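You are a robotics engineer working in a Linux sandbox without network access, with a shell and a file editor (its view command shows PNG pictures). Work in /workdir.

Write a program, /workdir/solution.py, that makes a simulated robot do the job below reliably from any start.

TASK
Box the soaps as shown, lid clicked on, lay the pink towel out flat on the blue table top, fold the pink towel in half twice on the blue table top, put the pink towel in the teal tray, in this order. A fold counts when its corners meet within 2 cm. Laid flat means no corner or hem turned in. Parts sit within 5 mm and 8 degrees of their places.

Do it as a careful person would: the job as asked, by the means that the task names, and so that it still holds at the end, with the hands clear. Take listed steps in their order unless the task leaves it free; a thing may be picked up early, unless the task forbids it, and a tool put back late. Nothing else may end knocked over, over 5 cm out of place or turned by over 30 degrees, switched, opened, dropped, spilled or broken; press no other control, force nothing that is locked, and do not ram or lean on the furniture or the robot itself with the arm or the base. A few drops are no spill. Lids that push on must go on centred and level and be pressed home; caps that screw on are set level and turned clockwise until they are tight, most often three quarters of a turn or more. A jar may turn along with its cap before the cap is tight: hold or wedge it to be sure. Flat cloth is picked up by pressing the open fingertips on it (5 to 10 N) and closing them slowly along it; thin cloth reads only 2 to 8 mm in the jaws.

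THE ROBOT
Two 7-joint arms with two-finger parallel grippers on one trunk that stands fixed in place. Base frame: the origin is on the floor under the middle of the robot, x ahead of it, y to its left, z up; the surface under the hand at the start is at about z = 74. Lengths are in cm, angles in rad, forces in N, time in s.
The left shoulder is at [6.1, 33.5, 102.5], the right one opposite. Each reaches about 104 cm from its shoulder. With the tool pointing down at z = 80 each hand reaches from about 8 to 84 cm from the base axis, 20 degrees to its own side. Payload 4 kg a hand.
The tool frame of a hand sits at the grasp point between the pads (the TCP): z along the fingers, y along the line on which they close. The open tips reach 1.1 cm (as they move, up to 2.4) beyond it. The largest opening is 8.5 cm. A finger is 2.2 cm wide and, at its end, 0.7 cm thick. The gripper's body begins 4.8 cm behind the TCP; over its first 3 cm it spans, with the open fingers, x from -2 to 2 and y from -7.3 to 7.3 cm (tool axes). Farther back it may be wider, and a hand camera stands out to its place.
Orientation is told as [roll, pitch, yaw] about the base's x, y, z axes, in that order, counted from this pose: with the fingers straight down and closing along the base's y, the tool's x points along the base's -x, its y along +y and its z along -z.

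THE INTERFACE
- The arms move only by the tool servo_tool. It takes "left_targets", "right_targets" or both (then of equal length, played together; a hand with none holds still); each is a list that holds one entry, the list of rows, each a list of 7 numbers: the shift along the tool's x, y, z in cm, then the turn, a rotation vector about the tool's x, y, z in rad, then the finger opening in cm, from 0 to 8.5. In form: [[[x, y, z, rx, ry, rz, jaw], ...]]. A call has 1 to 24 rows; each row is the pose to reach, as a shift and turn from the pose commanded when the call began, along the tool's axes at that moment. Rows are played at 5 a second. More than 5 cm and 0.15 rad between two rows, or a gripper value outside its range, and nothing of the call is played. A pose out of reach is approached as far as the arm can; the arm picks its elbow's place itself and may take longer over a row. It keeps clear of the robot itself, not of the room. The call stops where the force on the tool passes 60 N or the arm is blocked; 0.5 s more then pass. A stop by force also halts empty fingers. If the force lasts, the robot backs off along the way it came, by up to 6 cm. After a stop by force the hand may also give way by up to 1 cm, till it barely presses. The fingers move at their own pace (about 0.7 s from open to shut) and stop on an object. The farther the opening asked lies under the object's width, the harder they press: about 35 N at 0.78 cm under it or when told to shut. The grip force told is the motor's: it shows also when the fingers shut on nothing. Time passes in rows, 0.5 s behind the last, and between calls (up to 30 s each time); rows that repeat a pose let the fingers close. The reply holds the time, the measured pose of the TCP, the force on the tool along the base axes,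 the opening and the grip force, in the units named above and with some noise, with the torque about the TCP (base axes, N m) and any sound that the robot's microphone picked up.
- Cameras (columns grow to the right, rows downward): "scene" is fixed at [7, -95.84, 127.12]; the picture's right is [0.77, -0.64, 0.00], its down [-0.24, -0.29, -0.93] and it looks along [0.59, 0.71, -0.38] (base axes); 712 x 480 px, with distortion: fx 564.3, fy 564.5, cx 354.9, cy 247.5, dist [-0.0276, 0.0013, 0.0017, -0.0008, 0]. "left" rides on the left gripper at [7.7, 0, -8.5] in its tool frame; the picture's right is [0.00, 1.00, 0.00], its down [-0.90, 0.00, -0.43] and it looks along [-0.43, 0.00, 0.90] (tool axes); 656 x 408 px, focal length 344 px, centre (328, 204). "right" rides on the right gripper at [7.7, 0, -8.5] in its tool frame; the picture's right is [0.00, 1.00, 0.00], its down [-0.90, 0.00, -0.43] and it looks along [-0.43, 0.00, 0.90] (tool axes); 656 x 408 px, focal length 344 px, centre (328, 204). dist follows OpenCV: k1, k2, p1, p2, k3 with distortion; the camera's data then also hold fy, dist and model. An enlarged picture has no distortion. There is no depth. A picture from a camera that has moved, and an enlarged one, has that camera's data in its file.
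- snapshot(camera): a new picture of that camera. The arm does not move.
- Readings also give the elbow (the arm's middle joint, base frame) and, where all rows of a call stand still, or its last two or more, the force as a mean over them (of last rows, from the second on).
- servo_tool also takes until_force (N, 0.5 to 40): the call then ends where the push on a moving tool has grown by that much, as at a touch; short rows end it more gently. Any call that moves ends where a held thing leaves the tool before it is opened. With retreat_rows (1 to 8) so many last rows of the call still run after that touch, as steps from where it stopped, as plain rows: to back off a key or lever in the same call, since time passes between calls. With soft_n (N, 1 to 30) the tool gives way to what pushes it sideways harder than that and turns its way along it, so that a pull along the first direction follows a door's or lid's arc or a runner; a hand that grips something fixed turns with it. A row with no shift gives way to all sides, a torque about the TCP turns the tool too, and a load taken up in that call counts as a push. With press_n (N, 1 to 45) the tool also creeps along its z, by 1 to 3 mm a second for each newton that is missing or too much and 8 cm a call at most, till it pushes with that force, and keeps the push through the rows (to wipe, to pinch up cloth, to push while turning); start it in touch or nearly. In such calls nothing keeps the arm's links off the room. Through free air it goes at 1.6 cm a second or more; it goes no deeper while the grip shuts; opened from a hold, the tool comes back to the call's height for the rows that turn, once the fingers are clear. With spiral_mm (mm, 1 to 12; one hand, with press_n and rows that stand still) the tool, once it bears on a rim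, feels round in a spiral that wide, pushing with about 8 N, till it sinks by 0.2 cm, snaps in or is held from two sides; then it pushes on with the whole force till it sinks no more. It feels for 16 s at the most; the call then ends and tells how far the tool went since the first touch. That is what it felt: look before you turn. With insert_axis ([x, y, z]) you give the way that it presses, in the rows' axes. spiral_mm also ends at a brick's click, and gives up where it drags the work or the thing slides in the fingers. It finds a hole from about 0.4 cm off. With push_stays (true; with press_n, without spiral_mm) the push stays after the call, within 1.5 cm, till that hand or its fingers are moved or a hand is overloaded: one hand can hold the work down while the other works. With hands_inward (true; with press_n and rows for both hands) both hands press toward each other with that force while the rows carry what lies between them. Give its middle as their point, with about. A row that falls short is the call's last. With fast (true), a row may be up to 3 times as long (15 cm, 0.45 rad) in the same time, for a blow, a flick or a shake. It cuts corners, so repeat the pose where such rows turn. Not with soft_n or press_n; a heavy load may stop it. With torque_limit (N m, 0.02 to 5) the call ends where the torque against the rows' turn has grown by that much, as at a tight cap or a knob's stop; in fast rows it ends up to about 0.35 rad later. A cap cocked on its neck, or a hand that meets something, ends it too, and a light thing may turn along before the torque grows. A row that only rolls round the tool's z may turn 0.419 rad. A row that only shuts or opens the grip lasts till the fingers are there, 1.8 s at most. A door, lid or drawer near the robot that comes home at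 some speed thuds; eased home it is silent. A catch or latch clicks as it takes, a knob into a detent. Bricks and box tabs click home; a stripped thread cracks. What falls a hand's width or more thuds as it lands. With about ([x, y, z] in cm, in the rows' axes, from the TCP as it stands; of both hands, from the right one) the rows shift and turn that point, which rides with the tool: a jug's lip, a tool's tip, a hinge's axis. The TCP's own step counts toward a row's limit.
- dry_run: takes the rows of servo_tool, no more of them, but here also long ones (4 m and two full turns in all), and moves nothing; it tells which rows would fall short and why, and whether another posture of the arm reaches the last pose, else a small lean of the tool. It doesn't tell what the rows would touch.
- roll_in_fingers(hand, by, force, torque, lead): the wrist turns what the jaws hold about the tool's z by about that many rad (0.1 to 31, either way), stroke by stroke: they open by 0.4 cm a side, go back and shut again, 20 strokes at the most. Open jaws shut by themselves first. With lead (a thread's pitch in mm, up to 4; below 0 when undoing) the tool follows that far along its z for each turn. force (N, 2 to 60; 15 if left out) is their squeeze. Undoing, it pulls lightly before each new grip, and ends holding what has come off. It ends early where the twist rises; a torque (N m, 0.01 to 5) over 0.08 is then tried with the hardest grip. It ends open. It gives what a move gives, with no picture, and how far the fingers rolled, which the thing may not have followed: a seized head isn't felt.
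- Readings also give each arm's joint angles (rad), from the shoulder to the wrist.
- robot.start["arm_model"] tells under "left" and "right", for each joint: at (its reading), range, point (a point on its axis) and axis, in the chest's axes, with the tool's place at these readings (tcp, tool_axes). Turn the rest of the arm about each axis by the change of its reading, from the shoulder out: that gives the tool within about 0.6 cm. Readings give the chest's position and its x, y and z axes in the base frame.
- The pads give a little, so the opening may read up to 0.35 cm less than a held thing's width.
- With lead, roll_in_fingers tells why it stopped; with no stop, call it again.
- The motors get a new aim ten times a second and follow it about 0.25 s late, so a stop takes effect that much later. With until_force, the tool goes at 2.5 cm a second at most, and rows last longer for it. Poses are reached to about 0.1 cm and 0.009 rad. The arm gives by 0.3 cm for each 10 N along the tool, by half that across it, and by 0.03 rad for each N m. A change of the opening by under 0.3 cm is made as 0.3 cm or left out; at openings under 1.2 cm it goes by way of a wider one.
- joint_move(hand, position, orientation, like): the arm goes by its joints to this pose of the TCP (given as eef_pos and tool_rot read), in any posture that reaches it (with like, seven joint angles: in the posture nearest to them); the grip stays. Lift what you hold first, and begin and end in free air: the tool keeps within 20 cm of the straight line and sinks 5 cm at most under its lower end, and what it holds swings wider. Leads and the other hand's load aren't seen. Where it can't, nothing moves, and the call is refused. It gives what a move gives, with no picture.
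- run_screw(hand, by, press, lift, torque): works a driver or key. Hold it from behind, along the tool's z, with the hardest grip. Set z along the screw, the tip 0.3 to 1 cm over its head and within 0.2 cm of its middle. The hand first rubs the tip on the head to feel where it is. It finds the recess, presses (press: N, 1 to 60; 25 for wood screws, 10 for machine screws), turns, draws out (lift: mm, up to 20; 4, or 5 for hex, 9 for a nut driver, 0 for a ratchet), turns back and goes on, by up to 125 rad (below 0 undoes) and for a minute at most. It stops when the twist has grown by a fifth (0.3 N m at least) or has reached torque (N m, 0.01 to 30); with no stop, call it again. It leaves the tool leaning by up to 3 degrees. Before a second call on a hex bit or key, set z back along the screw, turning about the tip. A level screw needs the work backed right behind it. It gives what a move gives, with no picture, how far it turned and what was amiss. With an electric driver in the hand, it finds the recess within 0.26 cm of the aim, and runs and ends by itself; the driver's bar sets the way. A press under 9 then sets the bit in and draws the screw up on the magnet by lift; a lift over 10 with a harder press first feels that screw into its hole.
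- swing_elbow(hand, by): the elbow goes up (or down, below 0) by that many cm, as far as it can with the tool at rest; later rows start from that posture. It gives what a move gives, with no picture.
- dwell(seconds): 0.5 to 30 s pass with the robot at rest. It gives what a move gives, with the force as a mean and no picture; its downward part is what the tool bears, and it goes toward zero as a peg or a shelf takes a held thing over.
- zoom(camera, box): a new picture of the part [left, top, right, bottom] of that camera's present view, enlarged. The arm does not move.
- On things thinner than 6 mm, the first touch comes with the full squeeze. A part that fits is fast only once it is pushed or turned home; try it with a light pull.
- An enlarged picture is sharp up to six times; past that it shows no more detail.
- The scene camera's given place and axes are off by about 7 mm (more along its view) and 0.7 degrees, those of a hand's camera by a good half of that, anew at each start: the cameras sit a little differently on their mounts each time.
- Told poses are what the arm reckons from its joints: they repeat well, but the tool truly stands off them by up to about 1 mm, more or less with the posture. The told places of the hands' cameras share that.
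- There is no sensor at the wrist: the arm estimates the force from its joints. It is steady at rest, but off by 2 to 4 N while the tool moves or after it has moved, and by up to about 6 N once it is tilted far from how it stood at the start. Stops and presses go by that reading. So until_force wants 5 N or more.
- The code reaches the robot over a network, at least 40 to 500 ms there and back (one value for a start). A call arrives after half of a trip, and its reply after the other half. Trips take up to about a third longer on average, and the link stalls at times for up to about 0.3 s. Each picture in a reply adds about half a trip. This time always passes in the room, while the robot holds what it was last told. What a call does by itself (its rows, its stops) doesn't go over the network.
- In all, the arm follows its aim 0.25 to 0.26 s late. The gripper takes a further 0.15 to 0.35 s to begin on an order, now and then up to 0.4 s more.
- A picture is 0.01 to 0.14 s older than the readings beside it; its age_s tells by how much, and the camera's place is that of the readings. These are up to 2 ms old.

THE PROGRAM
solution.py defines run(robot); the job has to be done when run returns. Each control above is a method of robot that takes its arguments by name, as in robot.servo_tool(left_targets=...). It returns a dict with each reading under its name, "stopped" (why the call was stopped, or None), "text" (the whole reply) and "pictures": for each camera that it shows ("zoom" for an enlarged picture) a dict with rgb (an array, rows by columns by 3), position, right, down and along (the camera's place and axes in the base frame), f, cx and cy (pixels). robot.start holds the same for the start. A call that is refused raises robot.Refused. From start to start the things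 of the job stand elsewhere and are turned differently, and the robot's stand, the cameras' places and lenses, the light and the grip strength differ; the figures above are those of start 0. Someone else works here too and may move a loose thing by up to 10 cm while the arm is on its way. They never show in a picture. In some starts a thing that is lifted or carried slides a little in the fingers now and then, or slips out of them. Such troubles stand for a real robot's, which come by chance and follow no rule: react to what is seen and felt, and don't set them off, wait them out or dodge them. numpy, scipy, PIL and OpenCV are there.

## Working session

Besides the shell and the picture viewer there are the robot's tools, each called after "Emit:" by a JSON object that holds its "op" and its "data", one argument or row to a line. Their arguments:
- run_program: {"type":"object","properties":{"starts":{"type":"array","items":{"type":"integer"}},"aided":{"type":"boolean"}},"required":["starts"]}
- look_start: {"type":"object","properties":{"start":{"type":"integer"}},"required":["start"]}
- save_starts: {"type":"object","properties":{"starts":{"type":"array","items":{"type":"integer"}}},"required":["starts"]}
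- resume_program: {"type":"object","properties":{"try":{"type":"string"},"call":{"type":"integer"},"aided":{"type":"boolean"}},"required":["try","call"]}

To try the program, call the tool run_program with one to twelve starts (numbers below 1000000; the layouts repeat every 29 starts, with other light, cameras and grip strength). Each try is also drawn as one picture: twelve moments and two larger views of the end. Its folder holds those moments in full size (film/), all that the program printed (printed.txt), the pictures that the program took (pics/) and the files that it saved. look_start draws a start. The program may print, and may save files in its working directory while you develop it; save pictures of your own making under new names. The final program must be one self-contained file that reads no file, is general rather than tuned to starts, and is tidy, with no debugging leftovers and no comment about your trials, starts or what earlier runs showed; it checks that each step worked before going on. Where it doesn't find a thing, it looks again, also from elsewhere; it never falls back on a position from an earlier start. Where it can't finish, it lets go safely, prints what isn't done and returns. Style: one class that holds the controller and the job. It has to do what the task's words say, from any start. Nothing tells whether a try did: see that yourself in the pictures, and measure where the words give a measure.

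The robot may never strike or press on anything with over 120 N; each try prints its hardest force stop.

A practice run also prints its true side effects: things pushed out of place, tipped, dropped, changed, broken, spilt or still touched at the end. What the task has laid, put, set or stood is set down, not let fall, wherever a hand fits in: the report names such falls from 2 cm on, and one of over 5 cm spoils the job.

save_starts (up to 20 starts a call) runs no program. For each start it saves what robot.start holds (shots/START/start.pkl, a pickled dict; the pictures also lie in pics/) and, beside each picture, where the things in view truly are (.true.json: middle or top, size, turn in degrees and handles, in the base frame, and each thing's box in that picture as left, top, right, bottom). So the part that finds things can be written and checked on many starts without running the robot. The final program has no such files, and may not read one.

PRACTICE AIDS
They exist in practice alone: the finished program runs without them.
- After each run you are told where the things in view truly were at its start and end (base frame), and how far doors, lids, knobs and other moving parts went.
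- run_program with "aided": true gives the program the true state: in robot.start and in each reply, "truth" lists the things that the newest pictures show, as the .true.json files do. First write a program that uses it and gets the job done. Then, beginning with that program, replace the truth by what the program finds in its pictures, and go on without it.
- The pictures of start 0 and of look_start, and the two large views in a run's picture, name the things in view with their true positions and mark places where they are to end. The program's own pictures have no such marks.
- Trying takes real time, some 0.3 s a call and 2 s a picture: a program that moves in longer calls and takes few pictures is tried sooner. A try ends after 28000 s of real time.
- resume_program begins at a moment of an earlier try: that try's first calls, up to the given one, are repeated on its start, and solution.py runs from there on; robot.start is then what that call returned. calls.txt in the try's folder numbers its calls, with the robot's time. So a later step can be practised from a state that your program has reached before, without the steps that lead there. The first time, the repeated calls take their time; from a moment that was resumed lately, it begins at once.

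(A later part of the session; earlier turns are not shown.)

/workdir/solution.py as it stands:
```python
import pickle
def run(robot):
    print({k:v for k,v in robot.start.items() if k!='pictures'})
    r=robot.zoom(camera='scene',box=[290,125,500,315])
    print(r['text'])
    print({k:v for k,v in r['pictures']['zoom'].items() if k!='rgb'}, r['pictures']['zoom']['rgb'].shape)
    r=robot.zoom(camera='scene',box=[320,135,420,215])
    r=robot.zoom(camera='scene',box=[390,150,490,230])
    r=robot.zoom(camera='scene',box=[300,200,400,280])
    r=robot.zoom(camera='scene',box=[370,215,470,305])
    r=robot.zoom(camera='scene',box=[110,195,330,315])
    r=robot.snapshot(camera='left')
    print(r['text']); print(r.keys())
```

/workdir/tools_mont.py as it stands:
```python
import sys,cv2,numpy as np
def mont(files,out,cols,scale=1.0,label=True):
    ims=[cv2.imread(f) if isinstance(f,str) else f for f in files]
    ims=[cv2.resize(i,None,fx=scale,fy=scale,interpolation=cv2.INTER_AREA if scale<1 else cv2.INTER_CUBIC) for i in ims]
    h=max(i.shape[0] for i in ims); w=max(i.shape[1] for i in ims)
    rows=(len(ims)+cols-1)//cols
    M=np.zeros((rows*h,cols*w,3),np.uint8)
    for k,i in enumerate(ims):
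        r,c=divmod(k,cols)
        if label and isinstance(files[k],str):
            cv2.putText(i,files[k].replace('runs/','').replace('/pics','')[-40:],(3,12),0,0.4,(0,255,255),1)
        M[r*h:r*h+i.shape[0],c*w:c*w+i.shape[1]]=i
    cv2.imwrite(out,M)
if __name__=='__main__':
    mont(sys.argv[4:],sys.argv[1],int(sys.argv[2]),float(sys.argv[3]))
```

View /workdir/tmp/m2.png

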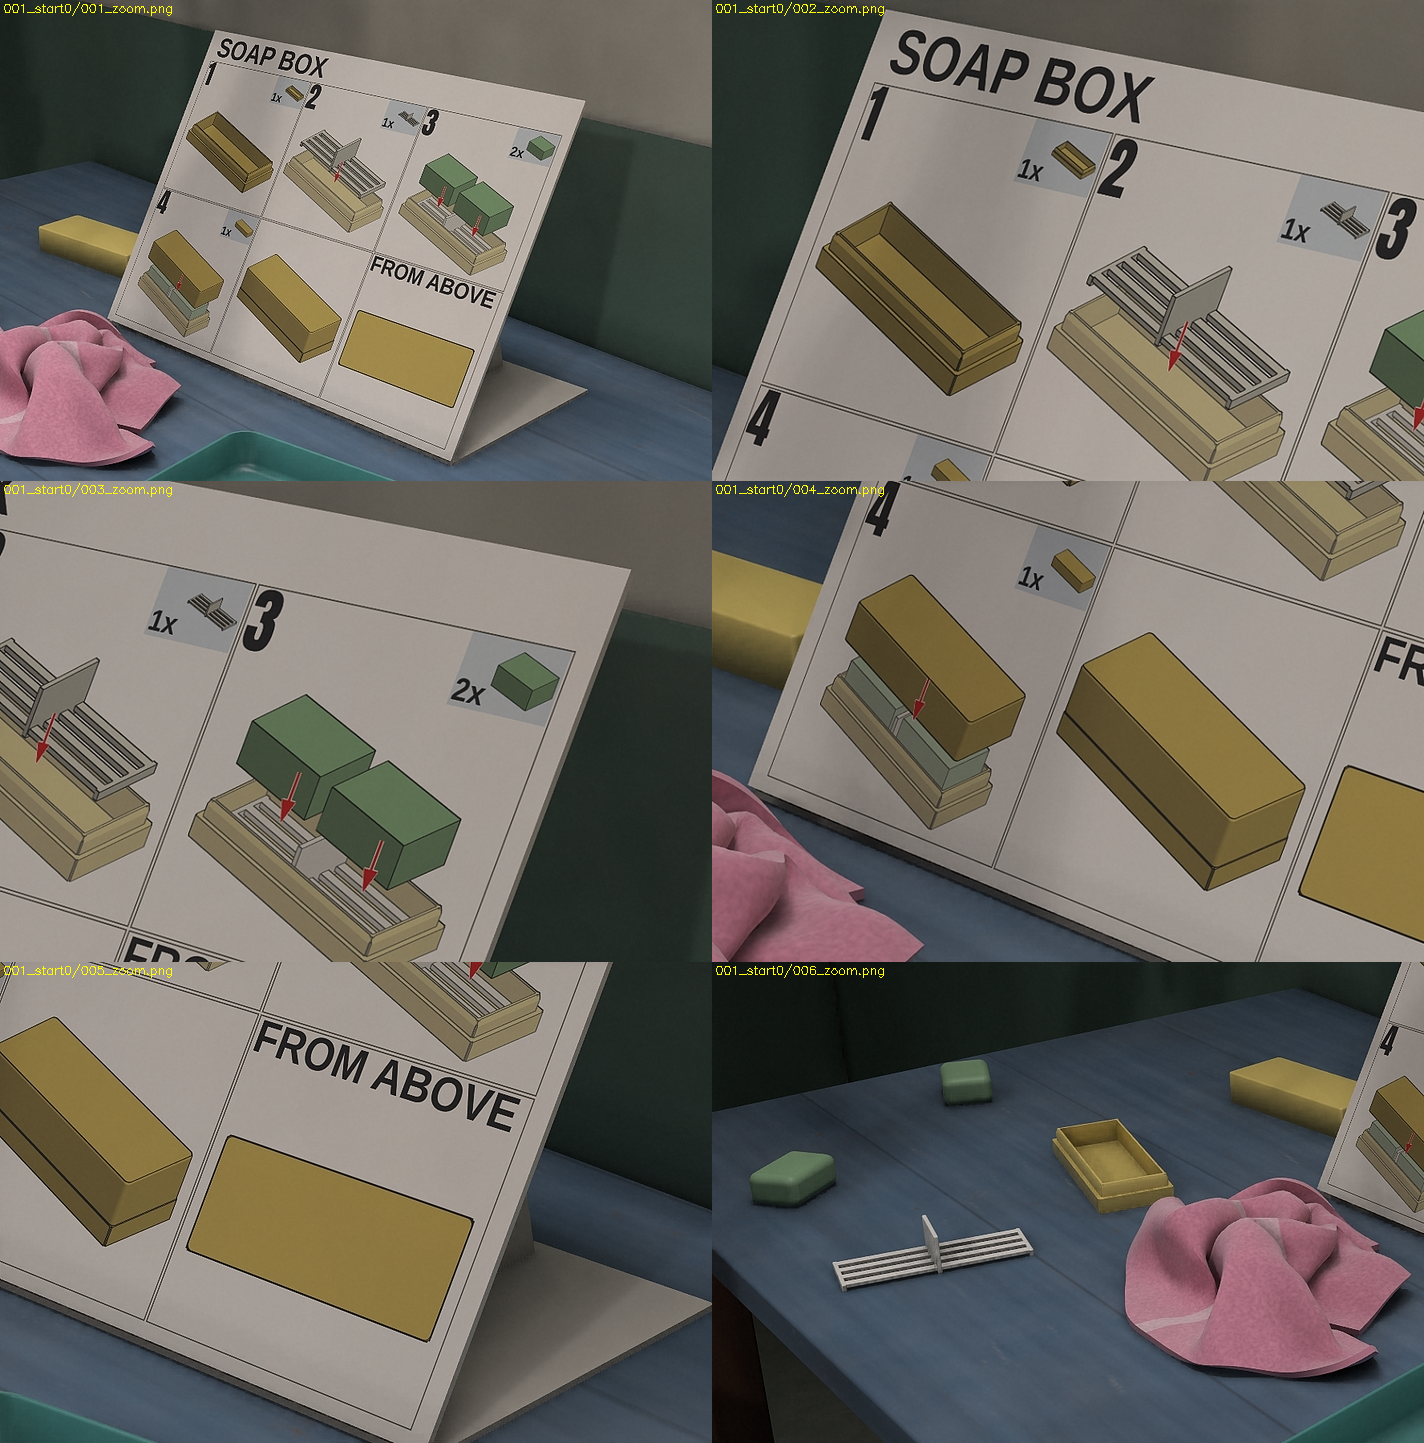

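```bash
cd /workdir; cat > tmp/tab.py <<'E'
import json,pickle,glob
for i in range(16):
    th={}
    for c in ['scene','left','right']:
        for t in json.load(open(f'shots/{i}/pics/000_{c}.true.json'))['things']:
            th[(t['name'],tuple(t.get('centre',t.get('top'))))]=t
    s=pickle.load(open(f'shots/{i}/start.pkl','rb'))
    print('--',i,'L',s['left_eef_pos'],s['left_tool_rot'],'R',s['right_eef_pos'],s['right_tool_rot'],'chest',s['chest position'], 'cam',s['pictures']['scene']['position'],s['pictures']['scene']['f'],s['pictures']['left']['f'],s['pictures']['right']['f'],s['pictures']['left']['rgb'].shape, s['pictures']['left'].get('dist'))
    for k,t in th.items():
        print('   ',t['name'],t.get('centre',t.get('top')),t.get('size'),t.get('yaw'),t.get('own_corners',''),t.get('top_z',''),t.get('lies_open',''))
E
python3 tmp/tab.py
```

```text
-- 0 L [55.31, 45.34, 99.74] [0.0, 0.0, 0.0] R [37.46, -3.67, 106.31] [-0.004, -0.002, 0.004] chest [0.01, 0.01, 102.48] cam [  7.   -95.84 127.12] 564.3 344.0 344.0 (408, 656, 3) None
    soap dish [67.8, 25.9, 75.1] [14.4, 5.8, 2.2] -103.0   
    drain grid [50.3, 19.4, 75.4] [13.0, 4.4, 2.8] -13.0   
    green soap [47.5, 38.4, 75.2] [5.8, 4.1, 2.5] 36.0   
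    green soap [67.4, 51.5, 75.2] [5.8, 4.1, 2.5] 69.0   
    soap dish lid [88.0, 28.2, 75.4] [14.4, 5.8, 2.8] -82.0   
    pink towel [65.4, 0.3, 76.0] None None [[75.4, 0.8, 74.3], [66.3, -9.4, 74.3], [63.8, -14.6, 76.1], [66.5, 12.7, 75.1]] 80.2 0.32
    blue table top [74.2, 2.0, 74.0] [118.0, 68.0] -90.0   
    towel tray [58.8, -32.3, 74.4] [21.4, 25.4] -78.0   
-- 1 L [49.99, 37.84, 103.9] [0.0, 0.0, 0.0] R [53.49, -9.46, 98.52] [0.0, -0.001, 0.0] chest [-0.01, -0.0, 102.48] cam [  2.87  74.72 151.13] 460.1 344.0 344.0 (408, 656, 3) None
    soap dish [56.1, 25.8, 75.1] [14.4, 5.8, 2.2] -96.0   
    drain grid [42.1, 26.0, 75.4] [13.0, 4.4, 2.8] -92.0   
    green soap [53.3, 43.9, 75.2] [5.8, 4.1, 2.5] 16.0   
    green soap [38.7, 14.7, 75.2] [5.8, 4.1, 2.5] -88.0   
    soap dish lid [82.7, 34.6, 75.4] [14.4, 5.8, 2.8] -15.0   
    pink towel [54.7, -5.5, 76.1] None None [[64.4, -7.6, 74.3], [53.4, -15.1, 74.3], [51.0, -19.2, 76.3], [58.3, 4.1, 75.9]] 80.4 0.31
    blue table top [69.2, -3.0, 74.0] [118.0, 68.0] -90.0   
    towel tray [56.4, -33.2, 74.4] [21.4, 25.4] -73.0   
    teal tray [56.4, -33.2, 75.7] [22.0, 26.0, 3.5] -73.0   
    leaflet [80.6, 6.2, 87.3] [42.0, 19.3, 26.5] -96.0   
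-- 2 L [44.84, 30.8, 109.09] [0.0, -0.002, 0.002] R [45.23, -8.52, 108.49] [0.0, -0.002, 0.0] chest [0.0, -0.0, 102.49] cam [ 16.91 -84.05 161.09] 601.2 344.0 344.0 (408, 656, 3) None
    soap dish [45.6, 23.1, 75.1] [14.4, 5.8, 2.2] 164.0   
    drain grid [48.5, 53.4, 75.4] [13.0, 4.4, 2.8] 160.0   
    green soap [42.5, 37.0, 75.2] [5.8, 4.1, 2.5] 148.0   
    green soap [72.8, 21.1, 75.2] [5.8, 4.1, 2.5] -159.0   
    soap dish lid [64.9, 33.4, 75.4] [14.4, 5.8, 2.8] 123.0   
    pink towel [56.8, 1.5, 76.0] None None [[64.8, 7.8, 75.7], [63.7, -6.0, 74.3], [64.3, -11.9, 74.3], [49.7, 12.5, 75.6]] 80.2 0.33
    blue table top [64.2, 2.0, 74.0] [118.0, 68.0] -90.0   
    towel tray [51.9, -36.7, 74.4] [21.4, 25.4] -105.0   
    leaflet [81.7, -10.1, 87.3] [42.0, 19.3, 26.5] -83.0   
    teal tray [51.9, -36.7, 75.7] [22.0, 26.0, 3.5] -105.0   
-- 3 L [42.01, 18.71, 107.29] [0.0, 0.0, 0.0] R [43.71, -14.33, 107.78] [0.002, 0.003, -0.003] chest [0.0, -0.0, 102.48] cam [ 14.75 -98.97 157.03] 576.7 344.0 344.0 (408, 656, 3) None
    soap dish [58.4, 34.0, 75.1] [14.4, 5.8, 2.2] -172.0   
    drain grid [43.0, 15.1, 75.4] [13.0, 4.4, 2.8] -10.0   
    green soap [39.2, 32.8, 75.2] [5.8, 4.1, 2.5] 73.0   
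    green soap [57.3, 7.3, 75.2] [5.8, 4.1, 2.5] 68.0   
    soap dish lid [62.9, 20.8, 75.4] [14.4, 5.8, 2.8] -5.0   
    pink towel [50.4, -8.6, 76.0] None None [[60.0, -7.3, 74.4], [51.7, -18.3, 74.3], [49.3, -22.9, 76.1], [50.3, 3.7, 74.5]] 80.5 0.29
    blue table top [69.2, -8.0, 74.0] [118.0, 68.0] -90.0   
    towel tray [58.1, -39.5, 74.4] [21.4, 25.4] -99.0   
    teal tray [58.1, -39.5, 75.7] [22.0, 26.0, 3.5] -99.0   
-- 4 L [48.41, 24.67, 105.35] [-0.004, 0.0, 0.0] R [53.35, -10.38, 98.69] [0.0, -0.002, 0.0] chest [0.0, -0.01, 102.47] cam [  21.96 -108.35  192.89] 644.1 344.0 344.0 (408, 656, 3) None
    soap dish [58.4, 38.5, 75.1] [14.4, 5.8, 2.2] 85.0   
    drain grid [48.0, 31.6, 75.4] [13.0, 4.4, 2.8] -75.0   
    green soap [50.4, 18.1, 75.2] [5.8, 4.1, 2.5] 6.0   
    green soap [42.3, 6.9, 75.2] [5.8, 4.1, 2.5] -55.0   
    soap dish lid [78.7, 24.5, 75.4] [14.4, 5.8, 2.8] -73.0   
    pink towel [49.7, -5.9, 76.0] None None [[57.9, 0.1, 74.5], [56.3, -13.7, 74.3], [58.8, -17.5, 74.8], [40.4, 3.7, 75.0]] 80.0 0.32
    blue table top [69.2, -3.0, 74.0] [118.0, 68.0] -90.0   
    towel tray [53.1, -41.2, 74.4] [21.4, 25.4] -63.0   
    leaflet [84.2, -10.6, 87.3] [42.0, 19.3, 26.5] -82.0   
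    teal tray [53.1, -41.2, 75.7] [22.0, 26.0, 3.5] -63.0   
-- 5 L [51.41, 35.53, 103.17] [0.0, -0.003, 0.0] R [45.55, -6.32, 107.47] [0.002, 0.002, -0.002] chest [0.01, 0.01, 102.48] cam [ -11.91 -115.96  165.8 ] 644.1 344.0 344.0 (408, 656, 3) None
    soap dish [69.2, 38.5, 75.1] [14.4, 5.8, 2.2] -84.0   
    drain grid [53.7, 24.1, 75.4] [13.0, 4.4, 2.8] -86.0   
    green soap [45.1, 32.1, 75.2] [5.8, 4.1, 2.5] -138.0   
    green soap [63.8, 22.3, 75.2] [5.8, 4.1, 2.5] -166.0   
    soap dish lid [81.0, 22.6, 75.4] [14.4, 5.8, 2.8] 102.0   
    pink towel [58.2, -5.1, 76.1] None None [[67.8, -2.4, 74.3], [62.2, -14.2, 74.3], [61.4, -19.4, 74.5], [54.4, 6.9, 75.8]] 80.7 0.31
    blue table top [74.2, -3.0, 74.0] [118.0, 68.0] -90.0   
    towel tray [67.6, -31.6, 74.4] [21.4, 25.4] -93.0   
-- 6 L [51.76, 31.41, 103.92] [0.0, -0.002, 0.0] R [53.52, -9.06, 100.43] [0.0, -0.003, 0.0] chest [-0.01, -0.0, 102.48] cam [ -6.14  91.76 122.42] 568.4 344.0 344.0 (408, 656, 3) None
    soap dish [57.6, 24.2, 75.1] [14.4, 5.8, 2.2] -101.0   
    drain grid [45.4, 24.2, 75.4] [13.0, 4.4, 2.8] -96.0   
    green soap [41.5, 36.2, 75.2] [5.8, 4.1, 2.5] 97.0   
    green soap [38.6, 26.1, 75.2] [5.8, 4.1, 2.5] 96.0   
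    soap dish lid [71.3, 29.7, 75.4] [14.4, 5.8, 2.8] -132.0   
    pink towel [57.8, -6.4, 76.2] None None [[67.4, -3.8, 74.5], [61.8, -15.5, 74.3], [61.1, -20.6, 74.5], [54.7, 5.4, 76.2]] 80.7 0.3
    blue table top [69.2, -3.0, 74.0] [118.0, 68.0] -90.0   
    towel tray [54.0, -41.7, 74.4] [21.4, 25.4] -60.0   
    leaflet [85.7, -1.6, 87.3] [42.0, 19.3, 26.5] -85.0   
    teal tray [54.0, -41.7, 75.7] [22.0, 26.0, 3.5] -60.0   
-- 7 L [53.24, 43.11, 99.97] [0.0, 0.0, 0.0] R [53.06, -11.57, 101.11] [0.0, 0.002, 0.0] chest [0.0, 0.0, 102.49] cam [ 35.36 -88.82 165.7 ] 635.4 344.0 344.0 (408, 656, 3) None
    soap dish [58.5, 30.8, 75.1] [14.4, 5.8, 2.2] -96.0   
    drain grid [48.9, 22.8, 75.4] [13.0, 4.4, 2.8] -98.0   
    green soap [40.9, 37.2, 75.2] [5.8, 4.1, 2.5] 11.0   
    green soap [39.8, 9.8, 75.2] [5.8, 4.1, 2.5] -95.0   
    soap dish lid [81.4, 30.8, 75.4] [14.4, 5.8, 2.8] -63.0   
    pink towel [53.1, -2.7, 76.0] None None [[62.4, -0.2, 74.4], [57.2, -12.0, 74.3], [58.2, -15.5, 75.3], [49.7, 8.7, 75.0]] 80.3 0.28
    blue table top [69.2, 2.0, 74.0] [118.0, 68.0] -90.0   
    towel tray [50.3, -30.6, 74.4] [21.4, 25.4] -83.0   
    teal tray [50.3, -30.6, 75.7] [22.0, 26.0, 3.5] -83.0   
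    leaflet [85.2, -2.2, 87.3] [42.0, 19.3, 26.5] -80.0   
-- 8 L [49.21, 23.02, 102.18] [0.0, 0.0, 0.0] R [44.3, -12.23, 109.09] [0.0, 0.0, 0.002] chest [-0.0, 0.01, 102.47] cam [ 32.86  82.93 160.7 ] 459.5 344.0 344.0 (408, 656, 3) None
    soap dish [64.7, 16.7, 75.1] [14.4, 5.8, 2.2] -110.0   
    drain grid [47.4, 12.8, 75.4] [13.0, 4.4, 2.8] -106.0   
    green soap [48.8, 39.4, 75.2] [5.8, 4.1, 2.5] 11.0   
    green soap [45.4, 25.0, 75.2] [5.8, 4.1, 2.5] 14.0   
    soap dish lid [79.1, 26.0, 75.4] [14.4, 5.8, 2.8] 171.0   
    pink towel [65.5, -3.2, 76.0] None None [[74.9, -1.0, 74.3], [68.0, -12.8, 74.3], [67.7, -17.7, 74.7], [63.3, 8.5, 74.9]] 80.3 0.3
    blue table top [74.2, -8.0, 74.0] [118.0, 68.0] -90.0   
    towel tray [58.3, -42.7, 74.4] [21.4, 25.4] -115.0   
-- 9 L [54.65, 37.71, 102.54] [0.0, 0.0, -0.002] R [37.48, -3.11, 105.47] [0.0, 0.0, 0.0] chest [0.0, 0.02, 102.47] cam [  4.    84.96 158.51] 460.7 344.0 344.0 (408, 656, 3) None
    soap dish [39.7, 35.8, 75.1] [14.4, 5.8, 2.2] 21.0   
    drain grid [44.3, 48.7, 75.4] [13.0, 4.4, 2.8] 164.0   
    green soap [52.1, 15.9, 75.2] [5.8, 4.1, 2.5] -117.0   
    green soap [37.4, 24.8, 75.2] [5.8, 4.1, 2.5] -71.0   
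    soap dish lid [58.7, 29.7, 75.4] [14.4, 5.8, 2.8] 82.0   
    pink towel [44.4, -2.0, 76.0] None None [[54.1, -3.6, 74.3], [43.9, -11.8, 74.3], [41.9, -16.2, 74.5], [46.7, 8.7, 75.7]] 80.3 0.3
    blue table top [64.2, 2.0, 74.0] [118.0, 68.0] -90.0   
    towel tray [53.7, -32.5, 74.4] [21.4, 25.4] -73.0   
-- 10 L [47.14, 27.04, 108.4] [0.0, 0.0, 0.0] R [44.05, -13.03, 105.38] [0.0, 0.0, 0.0] chest [0.01, -0.02, 102.49] cam [-10.44 121.79 142.09] 644.1 344.0 344.0 (408, 656, 3) None
    soap dish [49.9, 9.6, 75.1] [14.4, 5.8, 2.2] 175.0   
    drain grid [43.2, 29.6, 75.4] [13.0, 4.4, 2.8] 52.0   
    green soap [38.1, 41.1, 75.2] [5.8, 4.1, 2.5] -5.0   
    green soap [34.0, 12.2, 75.2] [5.8, 4.1, 2.5] -77.0   
    soap dish lid [68.5, 29.1, 75.4] [14.4, 5.8, 2.8] -77.0   
    pink towel [54.6, -10.9, 76.0] None None [[64.3, -8.4, 74.3], [58.9, -20.2, 74.3], [60.9, -23.4, 75.3], [47.5, 0.6, 75.6]] 79.9 0.31
    blue table top [64.2, -8.0, 74.0] [118.0, 68.0] -90.0   
    towel tray [50.7, -44.8, 74.4] [21.4, 25.4] -93.0   
    leaflet [80.3, -9.8, 87.3] [42.0, 19.3, 26.5] -90.0   
    teal tray [50.7, -44.8, 75.7] [22.0, 26.0, 3.5] -93.0   
-- 11 L [49.84, 21.67, 102.32] [0.0, 0.0, 0.0] R [44.49, -11.48, 108.24] [0.0, 0.001, 0.002] chest [0.0, 0.01, 102.46] cam [  31.5  -105.88  151.1 ] 544.6 344.0 344.0 (408, 656, 3) None
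    soap dish [60.9, 15.8, 75.1] [14.4, 5.8, 2.2] -97.0   
    drain grid [46.0, 26.1, 75.4] [13.0, 4.4, 2.8] 18.0   
    green soap [45.5, 39.0, 75.2] [5.8, 4.1, 2.5] 147.0   
    green soap [43.2, -2.3, 75.2] [5.8, 4.1, 2.5] 178.0   
    soap dish lid [74.9, 26.3, 75.4] [14.4, 5.8, 2.8] -100.0   
    pink towel [54.2, -11.9, 76.1] None None [[63.7, -10.1, 75.6], [55.9, -21.5, 74.3], [53.7, -26.7, 76.0], [53.6, 0.3, 75.0]] 80.6 0.29
    blue table top [69.2, -8.0, 74.0] [118.0, 68.0] -90.0   
    towel tray [60.9, -46.4, 74.4] [21.4, 25.4] -91.0   
-- 12 L [50.12, 39.34, 106.56] [0.0, -0.001, 0.0] R [53.56, -9.04, 99.47] [0.0, -0.002, 0.0] chest [0.0, 0.0, 102.48] cam [-21.62  82.42 110.8 ] 644.1 344.0 344.0 (408, 656, 3) None
    soap dish [65.5, 40.0, 75.1] [14.4, 5.8, 2.2] -88.0   
    drain grid [49.5, 37.3, 75.4] [13.0, 4.4, 2.8] -93.0   
    green soap [52.3, 54.3, 75.2] [5.8, 4.1, 2.5] 109.0   
    green soap [46.6, 25.6, 75.2] [5.8, 4.1, 2.5] 39.0   
    soap dish lid [76.7, 45.8, 75.4] [14.4, 5.8, 2.8] 78.0   
    pink towel [58.8, 10.5, 76.1] None None [[67.1, 15.8, 74.3], [63.0, 2.2, 74.3], [64.7, -2.4, 76.2], [53.7, 20.8, 75.6]] 80.6 0.29
    blue table top [74.2, 7.0, 74.0] [118.0, 68.0] -90.0   
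    towel tray [59.9, -27.5, 74.4] [21.4, 25.4] -116.0   
    teal tray [59.9, -27.5, 75.7] [22.0, 26.0, 3.5] -116.0   
-- 13 L [41.36, 20.12, 108.36] [0.0, 0.0, 0.0] R [43.51, -14.91, 108.42] [0.002, -0.001, 0.0] chest [0.02, -0.0, 102.48] cam [  1.88 -74.55 150.82] 499.5 344.0 344.0 (408, 656, 3) None
    soap dish [62.5, 23.9, 75.1] [14.4, 5.8, 2.2] -101.0   
    drain grid [48.4, 24.2, 75.4] [13.0, 4.4, 2.8] 166.0   
    green soap [59.7, 48.0, 75.2] [5.8, 4.1, 2.5] 130.0   
    green soap [51.1, 11.3, 75.2] [5.8, 4.1, 2.5] -124.0   
    soap dish lid [78.3, 20.3, 75.4] [14.4, 5.8, 2.8] 176.0   
    pink towel [64.1, -8.7, 76.0] None None [[73.6, -7.5, 74.3], [65.8, -18.4, 74.3], [63.7, -23.9, 75.8], [63.4, 3.9, 74.9]] 80.2 0.31
    blue table top [74.2, -3.0, 74.0] [118.0, 68.0] -90.0   
    towel tray [63.3, -38.4, 74.4] [21.4, 25.4] -83.0   
-- 14 L [49.2, 23.04, 103.2] [0.0, 0.0, -0.002] R [42.96, -16.42, 105.7] [0.0, 0.0, 0.0] chest [-0.02, -0.01, 102.5] cam [ 36.23 -99.69 170.26] 542.6 344.0 344.0 (408, 656, 3) None
    soap dish [56.3, 9.5, 75.1] [14.4, 5.8, 2.2] -4.0   
    drain grid [61.5, 23.7, 75.4] [13.0, 4.4, 2.8] -128.0   
    green soap [43.5, 27.2, 75.2] [5.8, 4.1, 2.5] -32.0   
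    green soap [48.8, -5.3, 75.2] [5.8, 4.1, 2.5] 148.0   
    soap dish lid [77.7, 17.8, 75.4] [14.4, 5.8, 2.8] -94.0   
    pink towel [57.8, -16.5, 76.1] None None [[66.7, -13.1, 74.3], [61.8, -25.7, 74.3], [61.2, -31.3, 74.3], [54.6, -4.7, 74.9]] 80.4 0.3
    blue table top [74.2, -13.0, 74.0] [118.0, 68.0] -90.0   
    towel tray [58.6, -43.1, 74.4] [21.4, 25.4] -95.0   
    teal tray [58.6, -43.1, 75.7] [22.0, 26.0, 3.5] -95.0   
-- 15 L [50.87, 44.1, 103.6] [0.0, -0.002, -0.002] R [53.04, -11.69, 99.55] [0.002, 0.0, 0.0] chest [-0.0, -0.01, 102.49] cam [ -3.28   7.37 231.19] 644.1 344.0 344.0 (408, 656, 3) None
    soap dish [57.9, 23.0, 75.1] [14.4, 5.8, 2.2] 24.0   
    drain grid [51.9, 37.1, 75.4] [13.0, 4.4, 2.8] 162.0   
    green soap [43.8, 51.2, 75.2] [5.8, 4.1, 2.5] -14.0   
    green soap [44.0, 18.6, 75.2] [5.8, 4.1, 2.5] -168.0   
    soap dish lid [77.2, 27.8, 75.4] [14.4, 5.8, 2.8] 21.0   
    pink towel [50.8, -2.3, 76.1] None None [[60.6, -3.9, 74.3], [50.2, -12.1, 74.3], [48.0, -16.4, 75.5], [53.6, 7.9, 75.7]] 80.3 0.3
    blue table top [64.2, 2.0, 74.0] [118.0, 68.0] -90.0   
    towel tray [47.6, -31.7, 74.4] [21.4, 25.4] -102.0   
    leaflet [76.7, -6.0, 87.3] [42.0, 19.3, 26.5] -87.0   
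    teal tray [47.6, -31.7, 75.7] [22.0, 26.0, 3.5] -102.0   
```

```bash
cd /workdir; python3 tools_mont.py tmp/m.png 4 0.75 $(for i in $(seq 0 7); do echo shots/$i/pics/000_left.png shots/$i/pics/000_right.png; done)
```

```text
(no output)
```

View /workdir/tmp/m.png

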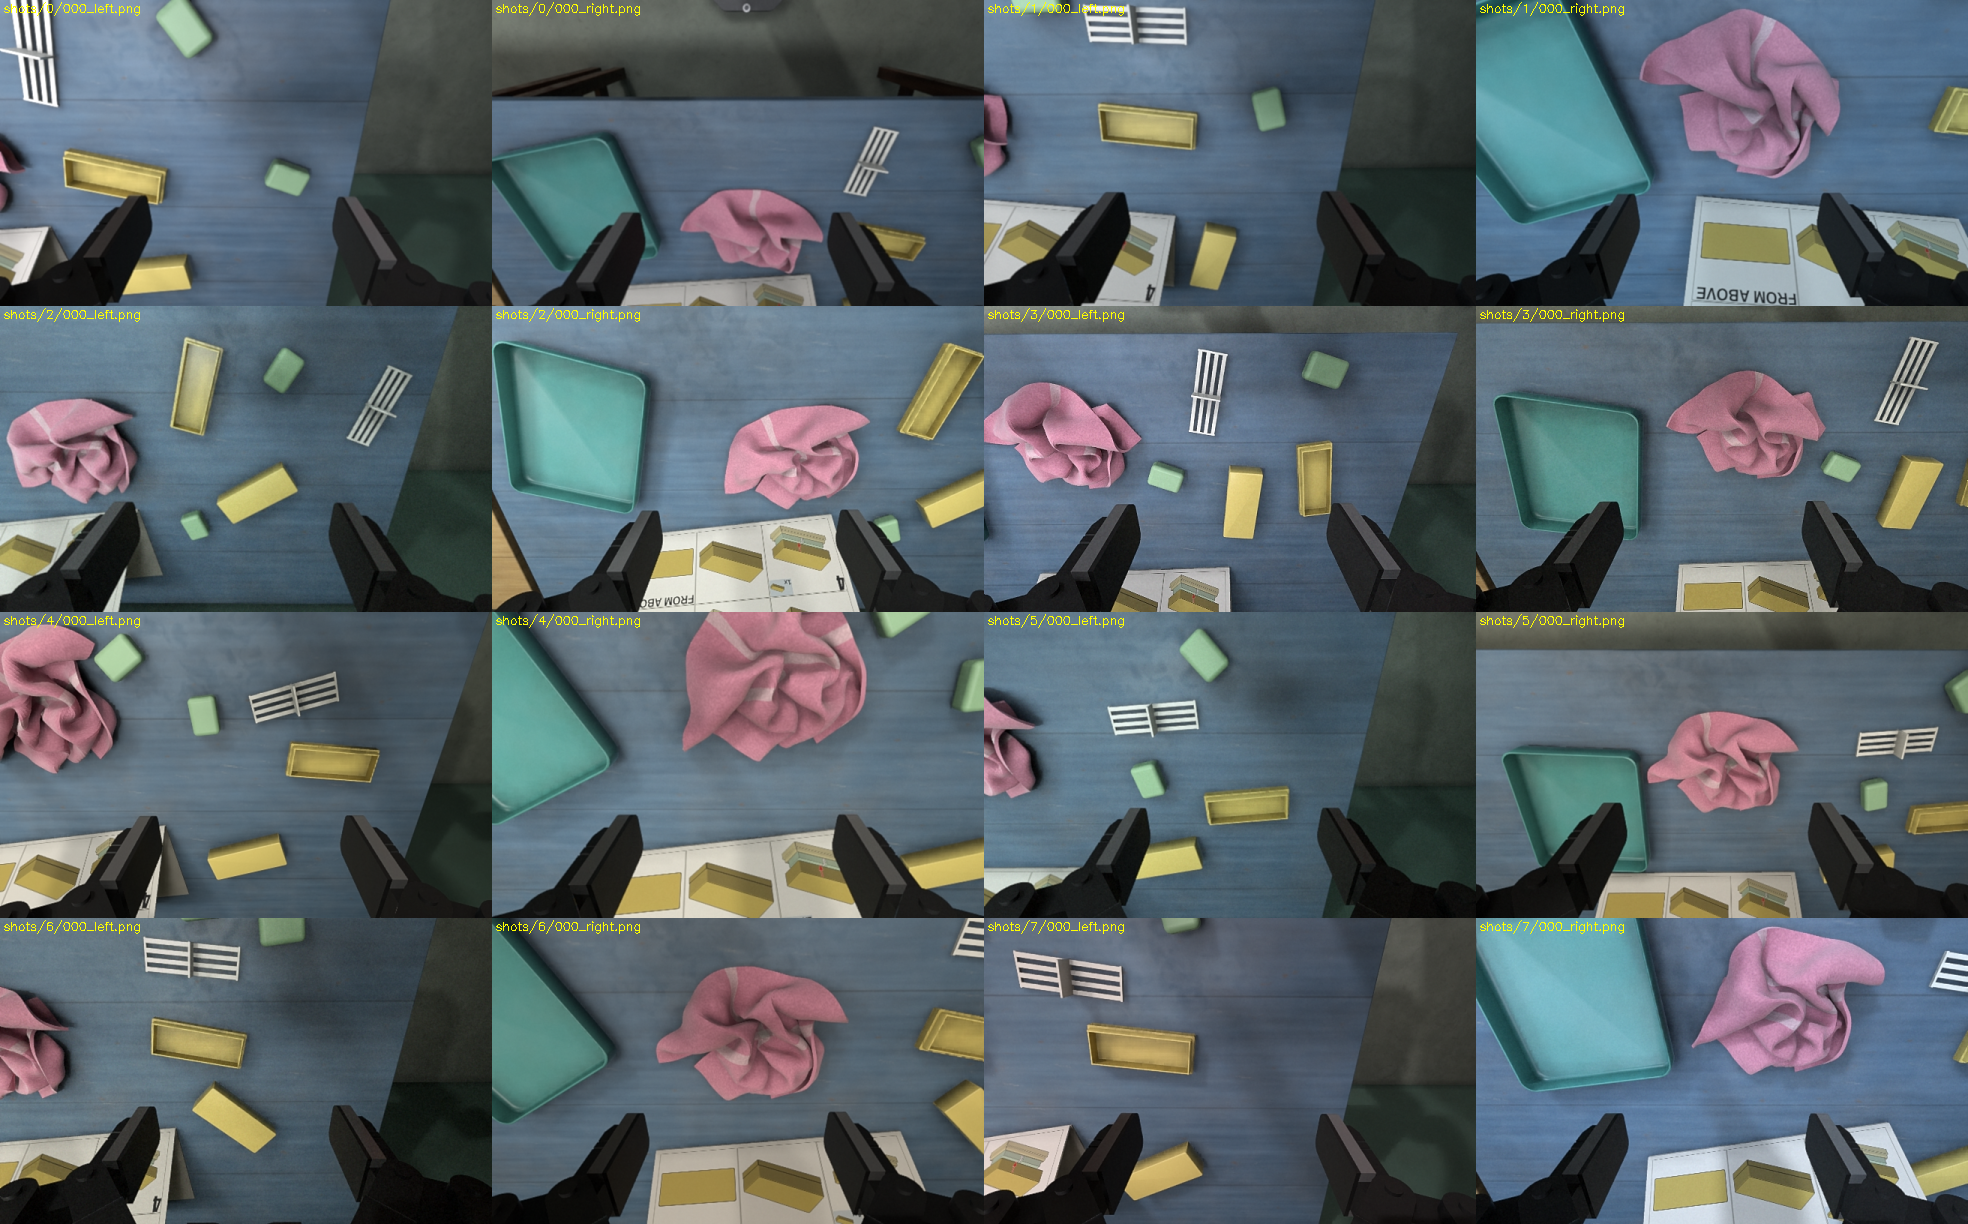

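```bash
cd /workdir; mkdir -p dev; cat > dev/base0.py <<'E'
import math, time, pickle
import numpy as np, cv2
from scipy.spatial.transform import Rotation as Rot
R0=np.diag([-1.,1.,-1.])
def rpy(r,p,y): return Rot.from_euler('xyz',[r,p,y]).as_matrix()@R0
def tool(yaw,tilt=0.,roll=0.):
    return rpy(roll,tilt,yaw)
class B:
    def __init__(s,robot):
        s.r=robot; s.last={}; s.note(robot.start)
        s.jaw={h:s.last[h+'_gripper_width'] for h in('left','right')}
    def note(s,r):
        s.last.update({k:v for k,v in r.items() if k!='pictures'}); return r
    def pos(s,h): return np.array(s.last[h+'_eef_pos'],float)
    def rot(s,h): return rpy(*s.last[h+'_tool_rot'])
    def go(s,h,p=None,R=None,jaw=None,step=4.,hold=0,**kw):
        return s.go2({h:(p,R,jaw)},step,hold,**kw)
    def go2(s,goals,step=4.,hold=0,**kw):
        G={}
        for h,(p,R,jaw) in goals.items():
            G[h]=(s.pos(h) if p is None else np.array(p,float), s.rot(h) if R is None else R)
            if jaw is not None: s.jaw[h]=jaw
        while True:
            n=1;D={}
            for h,(p,R) in G.items():
                d=s.rot(h).T@(p-s.pos(h)); w=Rot.from_matrix(s.rot(h).T@R).as_rotvec(); D[h]=(d,w)
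                n=max(n,math.ceil(np.linalg.norm(d)/step),math.ceil(np.linalg.norm(w)/0.14))
            m=min(n,24-hold)
            a={}
            for h,(d,w) in D.items():
                rows=[[*map(float,d*k/n),*map(float,w*k/n),float(min(8.5,s.jaw[h]))] for k in range(1,m+1)]
                a[h+'_targets']=[rows+[rows[-1]]*hold]
            t=time.time()
            r=s.note(s.r.servo_tool(**a,**kw))
            if r['stopped']: print('STOP',r['stopped'])
            if m==n or r['stopped']: return r
    def show(s,h):
        L=s.last; print(L['t'],h,L[h+'_eef_pos'],L[h+'_tool_rot'],'F',L[h+'_force'],'w',L[h+'_gripper_width'],L[h+'_finger_force'],'q',L[h+'_joint angles'])
    def snap(s,c): return s.note(s.r.snapshot(camera=c))['pictures'][c]
    def truth(s,name): return [t for t in s.last['truth'] if t['name']==name]
E
cat dev/base0.py > solution.py; cat >> solution.py <<'E'
def run(robot):
    b=B(robot)
    T={t['name']:t for t in robot.start['truth']}
    t0=time.time()
    r=b.go('left',[55,30,110],tool(0,0.44)); print(r['text']); print(r.keys(), r['pictures'].keys() if 'pictures' in r else None); print(time.time()-t0)
    b.snap('left'); print(time.time()-t0)
    r=b.go('right',[55,-15,110],tool(0,0.44)); b.show('right')
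    b.snap('right')
    for n in ['soap dish','drain grid','green soap','soap dish lid']:
        c=np.array(T[n]['centre']); yaw=math.radians((T[n]['yaw']+170)%180-170)
        b.go('left',[c[0],c[1],100],tool(yaw)); b.show('left')
        b.go('left',[c[0],c[1],84],tool(yaw)); b.show('left')
        b.snap('left')
        r=robot.zoom(camera='left',box=[168,60,488,260]); print(r['text'])
        b.go('left',[c[0],c[1],100],tool(yaw))
        print(time.time()-t0)
    print(robot.dry_run(left_targets=[[[0,0,0,0,0,3,8.5]]])['text'])
    print(robot.dry_run(left_targets=[[[0,0,0,0,0,-3,8.5]]]))
E
```

```text
(no output)
```

Emit:
{"op": "run_program", "data": {
  "starts": [0],
  "aided": true
}}

```text
start 0: the program ran to its end; ended at 41 s after 26 calls; force stops 0; side effects: none; picture: runs/003_start0/film.png
truly, at the start (base frame, cm): soap dish middle [67.8, 25.9, 75.1], turned -103.0 degrees; drain grid middle [50.3, 19.4, 75.4], turned -13.0 degrees; green soap middle [47.5, 38.4, 75.2], turned 36.0 degrees; green soap middle [67.4, 51.5, 75.2], turned 69.0 degrees; soap dish lid middle [88.0, 28.2, 75.4], turned -82.0 degrees; pink towel middle [65.4, 0.3, 76.0], its own corners [[75.4, 0.8, 74.3], [66.3, -9.4, 74.3], [63.8, -14.6, 76.1], [66.5, 12.7, 75.1]], 32% lying open; blue table top top [74.2, 2.0, 74.0], turned -90.0 degrees; towel tray top [58.8, -32.3, 74.4], turned -78.0 degrees
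truly, at the end (base frame, cm): soap dish middle [67.8, 25.9, 75.1], turned -103.0 degrees; drain grid middle [50.3, 19.4, 75.4], turned -13.0 degrees; green soap middle [47.5, 38.4, 75.2], turned 36.0 degrees; green soap middle [67.4, 51.5, 75.2], turned 69.0 degrees; soap dish lid middle [88.0, 28.2, 75.4], turned -82.0 degrees; pink towel middle [65.4, 0.3, 76.0], its own corners [[75.4, 0.8, 74.3], [66.3, -9.4, 74.3], [63.8, -14.6, 76.1], [66.5, 12.7, 75.1]], 32% lying open; blue table top top [74.2, 2.0, 74.0], turned -90.0 degrees; towel tray top [58.8, -32.3, 74.4], turned -78.0 degrees; teal tray middle [58.8, -32.3, 75.7], turned -78.0 degrees
[-1.8, -0.2, 1.5] w 8.51 0.1 q [0.648, 0.646, 0.532, 1.759, -0.414, 0.852, -2.838]
2.04 times; it has an f, cx and cy of its own
17.34653878211975
27.8 left [67.44, 51.52, 100.1] [-0.005, 0.0, -1.941] F [-2.0, -0.4, 1.3] w 8.51 0.1 q [-0.222, 0.899, 0.257, 0.602, -0.195, 1.658, -0.834]
29.8 left [67.46, 51.41, 84.03] [0.002, 0.002, -1.935] F [-1.4, 0.9, 2.4] w 8.51 0.1 q [-0.195, 0.974, 0.239, 0.972, -0.209, 1.213, -0.799]
2.04 times; it has an f, cx and cy of its own
22.78434705734253
35.4 left [72.71, 45.4, 99.94] [0.0, 0.004, -1.803] F [-1.4, 0.6, 1.2] w 8.51 0.1 q [-0.178, 1.15, 0.262, 0.044, -0.255, 1.946, -1.147]
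37.3 left [73.24, 44.61, 99.15] [0.002, 0.003, -1.794] F [-1.2, 0.7, 0.2] w 8.51 0.0 q [-0.166, 1.164, 0.262, 0.044, -0.255, 1.934, -1.169]
2.04 times; it has an f, cx and cy of its own
29.07322931289673
every row is in reach
{'stopped': None, 'text': 'left hand would fall short: row 1 (row 1: joint 7 at its end (1 is at the shoulder); short by 0.1 cm and 1.065 rad; another posture of the arm reaches the last pose)', 'left hand would fall short': 'row 1 (row 1: joint 7 at its end (1 is at the shoulder); short by 0.1 cm and 1.065 rad; another posture of the arm reaches the last pose)', 'truth': [{'name': 'soap dish', 'centre': [67.8, 25.9, 75.1], 'size': [14.4, 5.8, 2.2], 'yaw': -103.0, 'tilt': 0, 'foot_top_z': [74.0, 76.2]}, {'name': 'drain grid', 'centre': [50.3, 19.4, 75.4], 'size': [13.0, 4.4, 2.8], 'yaw': -13.0, 'tilt': 0, 'foot_top_z': [74.0, 76.8]}, {'name': 'green soap', 'centre': [47.5, 38.4, 75.2], 'size': [5.8, 4.1, 2.5], 'yaw': 36.0, 'tilt': 0, 'foot_top_z': [74.0, 76.5]}, {'name': 'green soap', 'centre': [67.4, 51.5, 75.2], 'size': [5.8, 4.1, 2.5], 'yaw': 69.0, 'tilt': 0, 'foot_top_z': [74.0, 76.5]}, {'name': 'soap dish lid', 'centre': [88.0, 28.2, 75.4], 'size': [14.4, 5.8, 2.8], 'yaw': -82.0, 'tilt': 0, 'foot_top_z': [74.0, 76.8]}, {'name': 'pink towel', 'centre': [65.4, 0.3, 76.0], 'corners': [[75.4, 0.8, 74.3], [66.5, 12.7, 75.1], [55.7, -3.2, 74.3], [63.8, -14.6, 76.1]], 'top_z': 80.2, 'own_corners': [[75.4, 0.8, 74.3], [66.3, -9.4, 74.3], [63.8, -14.6, 76.1], [66.5, 12.7, 75.1]], 'lies_open': 0.32}, {'name': 'blue table top', 'top': [74.2, 2.0, 74.0], 'size': [118.0, 68.0], 'yaw': -90.0}, {'name': 'towel tray', 'top': [58.8, -32.3, 74.4], 'size': [21.4, 25.4], 'yaw': -78.0}, {'name': 'teal tray', 'centre': [58.8, -32.3, 75.7], 'size': [22.0, 26.0, 3.5],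 'yaw': -78.0, 'tilt': 0, 'foot_top_z': [74.0, 77.5]}], 'pictures': {}}
```

```bash
cd /workdir; cat runs/002_start0/printed.txt; ls runs/002_start0/pics
```

```text
cat: runs/002_start0/printed.txt: No such file or directory
ls: cannot access 'runs/002_start0/pics': No such file or directory
```

```bash
cd /workdir; cut -c1-700 runs/003_start0/printed.txt | head -60; ls runs/003_start0/pics; cat runs/003_start0/calls.txt; python3 tools_mont.py tmp/m.png 3 1 $(ls runs/003_start0/pics/*.png | grep -v 000_ | head -12)
```

```text
t: 3.0
left_eef_pos: [54.95, 32.89, 108.06]
left_tool_rot: [0.001, 0.354, -0.004]
left_force: [-2.0, 1.3, 0.1]
left_torque: [-0.29, -0.5, -0.08]
left_gripper_width: 8.51
left_finger_force: 0.0
left_joint angles: [0.084, 0.744, 0.239, 0.717, -0.131, 2.047, -3.054]
left_elbow: [34.49, 31.21, 133.39]
left hand out of reach, approached as far as the arm can: row 5 (row 5: joint 6, 7 at its end (1 is at the shoulder); short by 3.4 cm and 0.087 rad)
right_eef_pos: [37.46, -3.67, 106.32]
right_tool_rot: [-0.002, -0.002, 0.004]
right_force: [0.3, 0.1, -0.1]
right_torque: [-0.01, 0.06, 0.0]
right_gripper_width: 8.51
right_finger_force: 0.1
right_joint angles: [0.67, 0.295, -0.108, 1.454, 0.035, 1.396, 2.363]
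right_elbow: [15.88, -25.81, 142.8]
left joints allow a turn about the tool's z of: [6.283, 0.0]
chest position: [0.01, 0.01, 102.48]
chest axes: [[1.0, 0.0, 0.0], [0.0, 1.0, 0.0], [0.0, 0.0, 1.0]]
dict_keys(['stopped', 'text', 't', 'left_eef_pos', 'left_tool_rot', 'left_force', 'left_torque', 'left_gripper_width', 'left_finger_force', 'left_joint angles', 'left_elbow', 'left hand out of reach, approached as far as the arm can', 'right_eef_pos', 'right_tool_rot', 'right_force', 'right_torque', 'right_gripper_width', 'right_finger_force', 'right_joint angles', 'right_elbow', "left joints allow a turn about the tool's z of", 'chest position', 'chest axes', 'truth', 'pictures']) dict_keys([])
1.8279173374176025
2.650954246520996
6.0 right [51.48, -12.77, 109.28] [0.004, 0.347, 0.003] F [-0.2, -0.4, -1.7] w 8.51 0.1 q [0.272, 0.756, -0.222, 0.663, -0.002, 2.047, 2.684]
10.3 left [67.78, 25.96, 99.94] [-0.002, -0.002, -1.796] F [-1.5, -0.4, 0.8] w 8.51 0.0 q [0.059, 0.827, -0.147, 0.754, 0.106, 1.567, -1.506]
12.2 left [67.79, 25.89, 83.94] [-0.002, -0.002, -1.792] F [-1.0, 0.2, -0.4] w 8.51 0.0 q [0.059, 0.93, -0.119, 1.066, 0.101, 1.152, -1.52]
2.04 times; it has an f, cx and cy of its own
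11.557091236114502
19.2 left [50.38, 19.39, 99.96] [0.004, -0.002, -0.222] F [-1.4, -0.5, 0.9] w 8.51 0.0 q [0.572, 0.417, 0.408, 1.506, -0.166, 1.25, -3.063]
21.0 left [50.21, 19.4, 84.03] [0.004, 0.002, -0.231] F [-1.8, -0.2, 1.5] w 8.51 0.1 q [0.648, 0.646, 0.532, 1.759, -0.414, 0.852, -2.838]
2.04 times; it has an f, cx and cy of its own
17.34653878211975
27.8 left [67.44, 51.52, 100.1] [-0.005, 0.0, -1.941] F [-2.0, -0.4, 1.3] w 8.51 0.1 q [-0.222, 0.899, 0.257, 0.602, -0.195, 1.658, -0.834]
29.8 left [67.46, 51.41, 84.03] [0.002, 0.002, -1.935] F [-1.4, 0.9, 2.4] w 8.51 0.1 q [-0.195, 0.974, 0.239, 0.972, -0.209, 1.213, -0.799]
2.04 times; it has an f, cx and cy of its own
22.78434705734253
35.4 left [72.71, 45.4, 99.94] [0.0, 0.004, -1.803] F [-1.4, 0.6, 1.2] w 8.51 0.1 q [-0.178, 1.15, 0.262, 0.044, -0.255, 1.946, -1.147]
37.3 left [73.24, 44.61, 99.15] [0.002, 0.003, -1.794] F [-1.2, 0.7, 0.2] w 8.51 0.0 q [-0.166, 1.164, 0.262, 0.044, -0.255, 1.934, -1.169]
2.04 times; it has an f, cx and cy of its own
29.07322931289673
every row is in reach
{'stopped': None, 'text': 'left hand would fall short: row 1 (row 1: joint 7 at its end (1 is at the shoulder); short by 0.1 cm and 1.065 rad; another posture of the arm reaches the last pose)', 'left hand would fall short': 'row 1 (row 1: joint 7 at its end (1 is at the shoulder); short by 0.1 cm and 1.065 rad; another posture of the arm reaches the last pose)', 'truth': [{'name': 'soap dish', 'centre': [67.8, 25.9, 75.1], 'size': [14.4, 5.8, 2.2], 'yaw': -103.0, 'tilt': 0, 'foot_top_z': [74.0, 76.2]}, {'name': 'drain grid', 'centre': [50.3, 19.4, 75.4], 'size': [13.0, 4.4, 2.8], 'yaw': -13.0, 'tilt': 0, 'foot_top_z': [74.0, 76.8]}, {'name': 'green soap', 'centre': [47.5, 38.4, 75.2], 'size
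000_left.json
000_left.png
000_right.json
000_right.png
000_scene.json
000_scene.png
002_left.json
002_left.png
005_right.json
005_right.png
009_left.json
009_left.png
010_zoom.json
010_zoom.png
015_left.json
015_left.png
016_zoom.json
016_zoom.png
022_left.json
022_left.png
023_zoom.json
023_zoom.png
028_left.json
028_left.png
029_zoom.json
029_zoom.png
1 3.0 s servo_tool
2 3.5 s snapshot
3 6.0 s servo_tool
4 6.5 s snapshot
5 10.3 s servo_tool
6 12.2 s servo_tool
7 12.7 s snapshot
8 13.4 s zoom
9 15.7 s servo_tool
10 19.2 s servo_tool
11 21.0 s servo_tool
12 21.4 s snapshot
13 22.2 s zoom
14 24.2 s servo_tool
15 27.8 s servo_tool
16 29.8 s servo_tool
17 30.2 s snapshot
18 30.9 s zoom
19 32.8 s servo_tool
20 35.4 s servo_tool
21 37.3 s servo_tool
22 37.7 s snapshot
23 38.6 s zoom
24 40.2 s servo_tool
25 40.6 s dry_run
26 41.1 s dry_run
```

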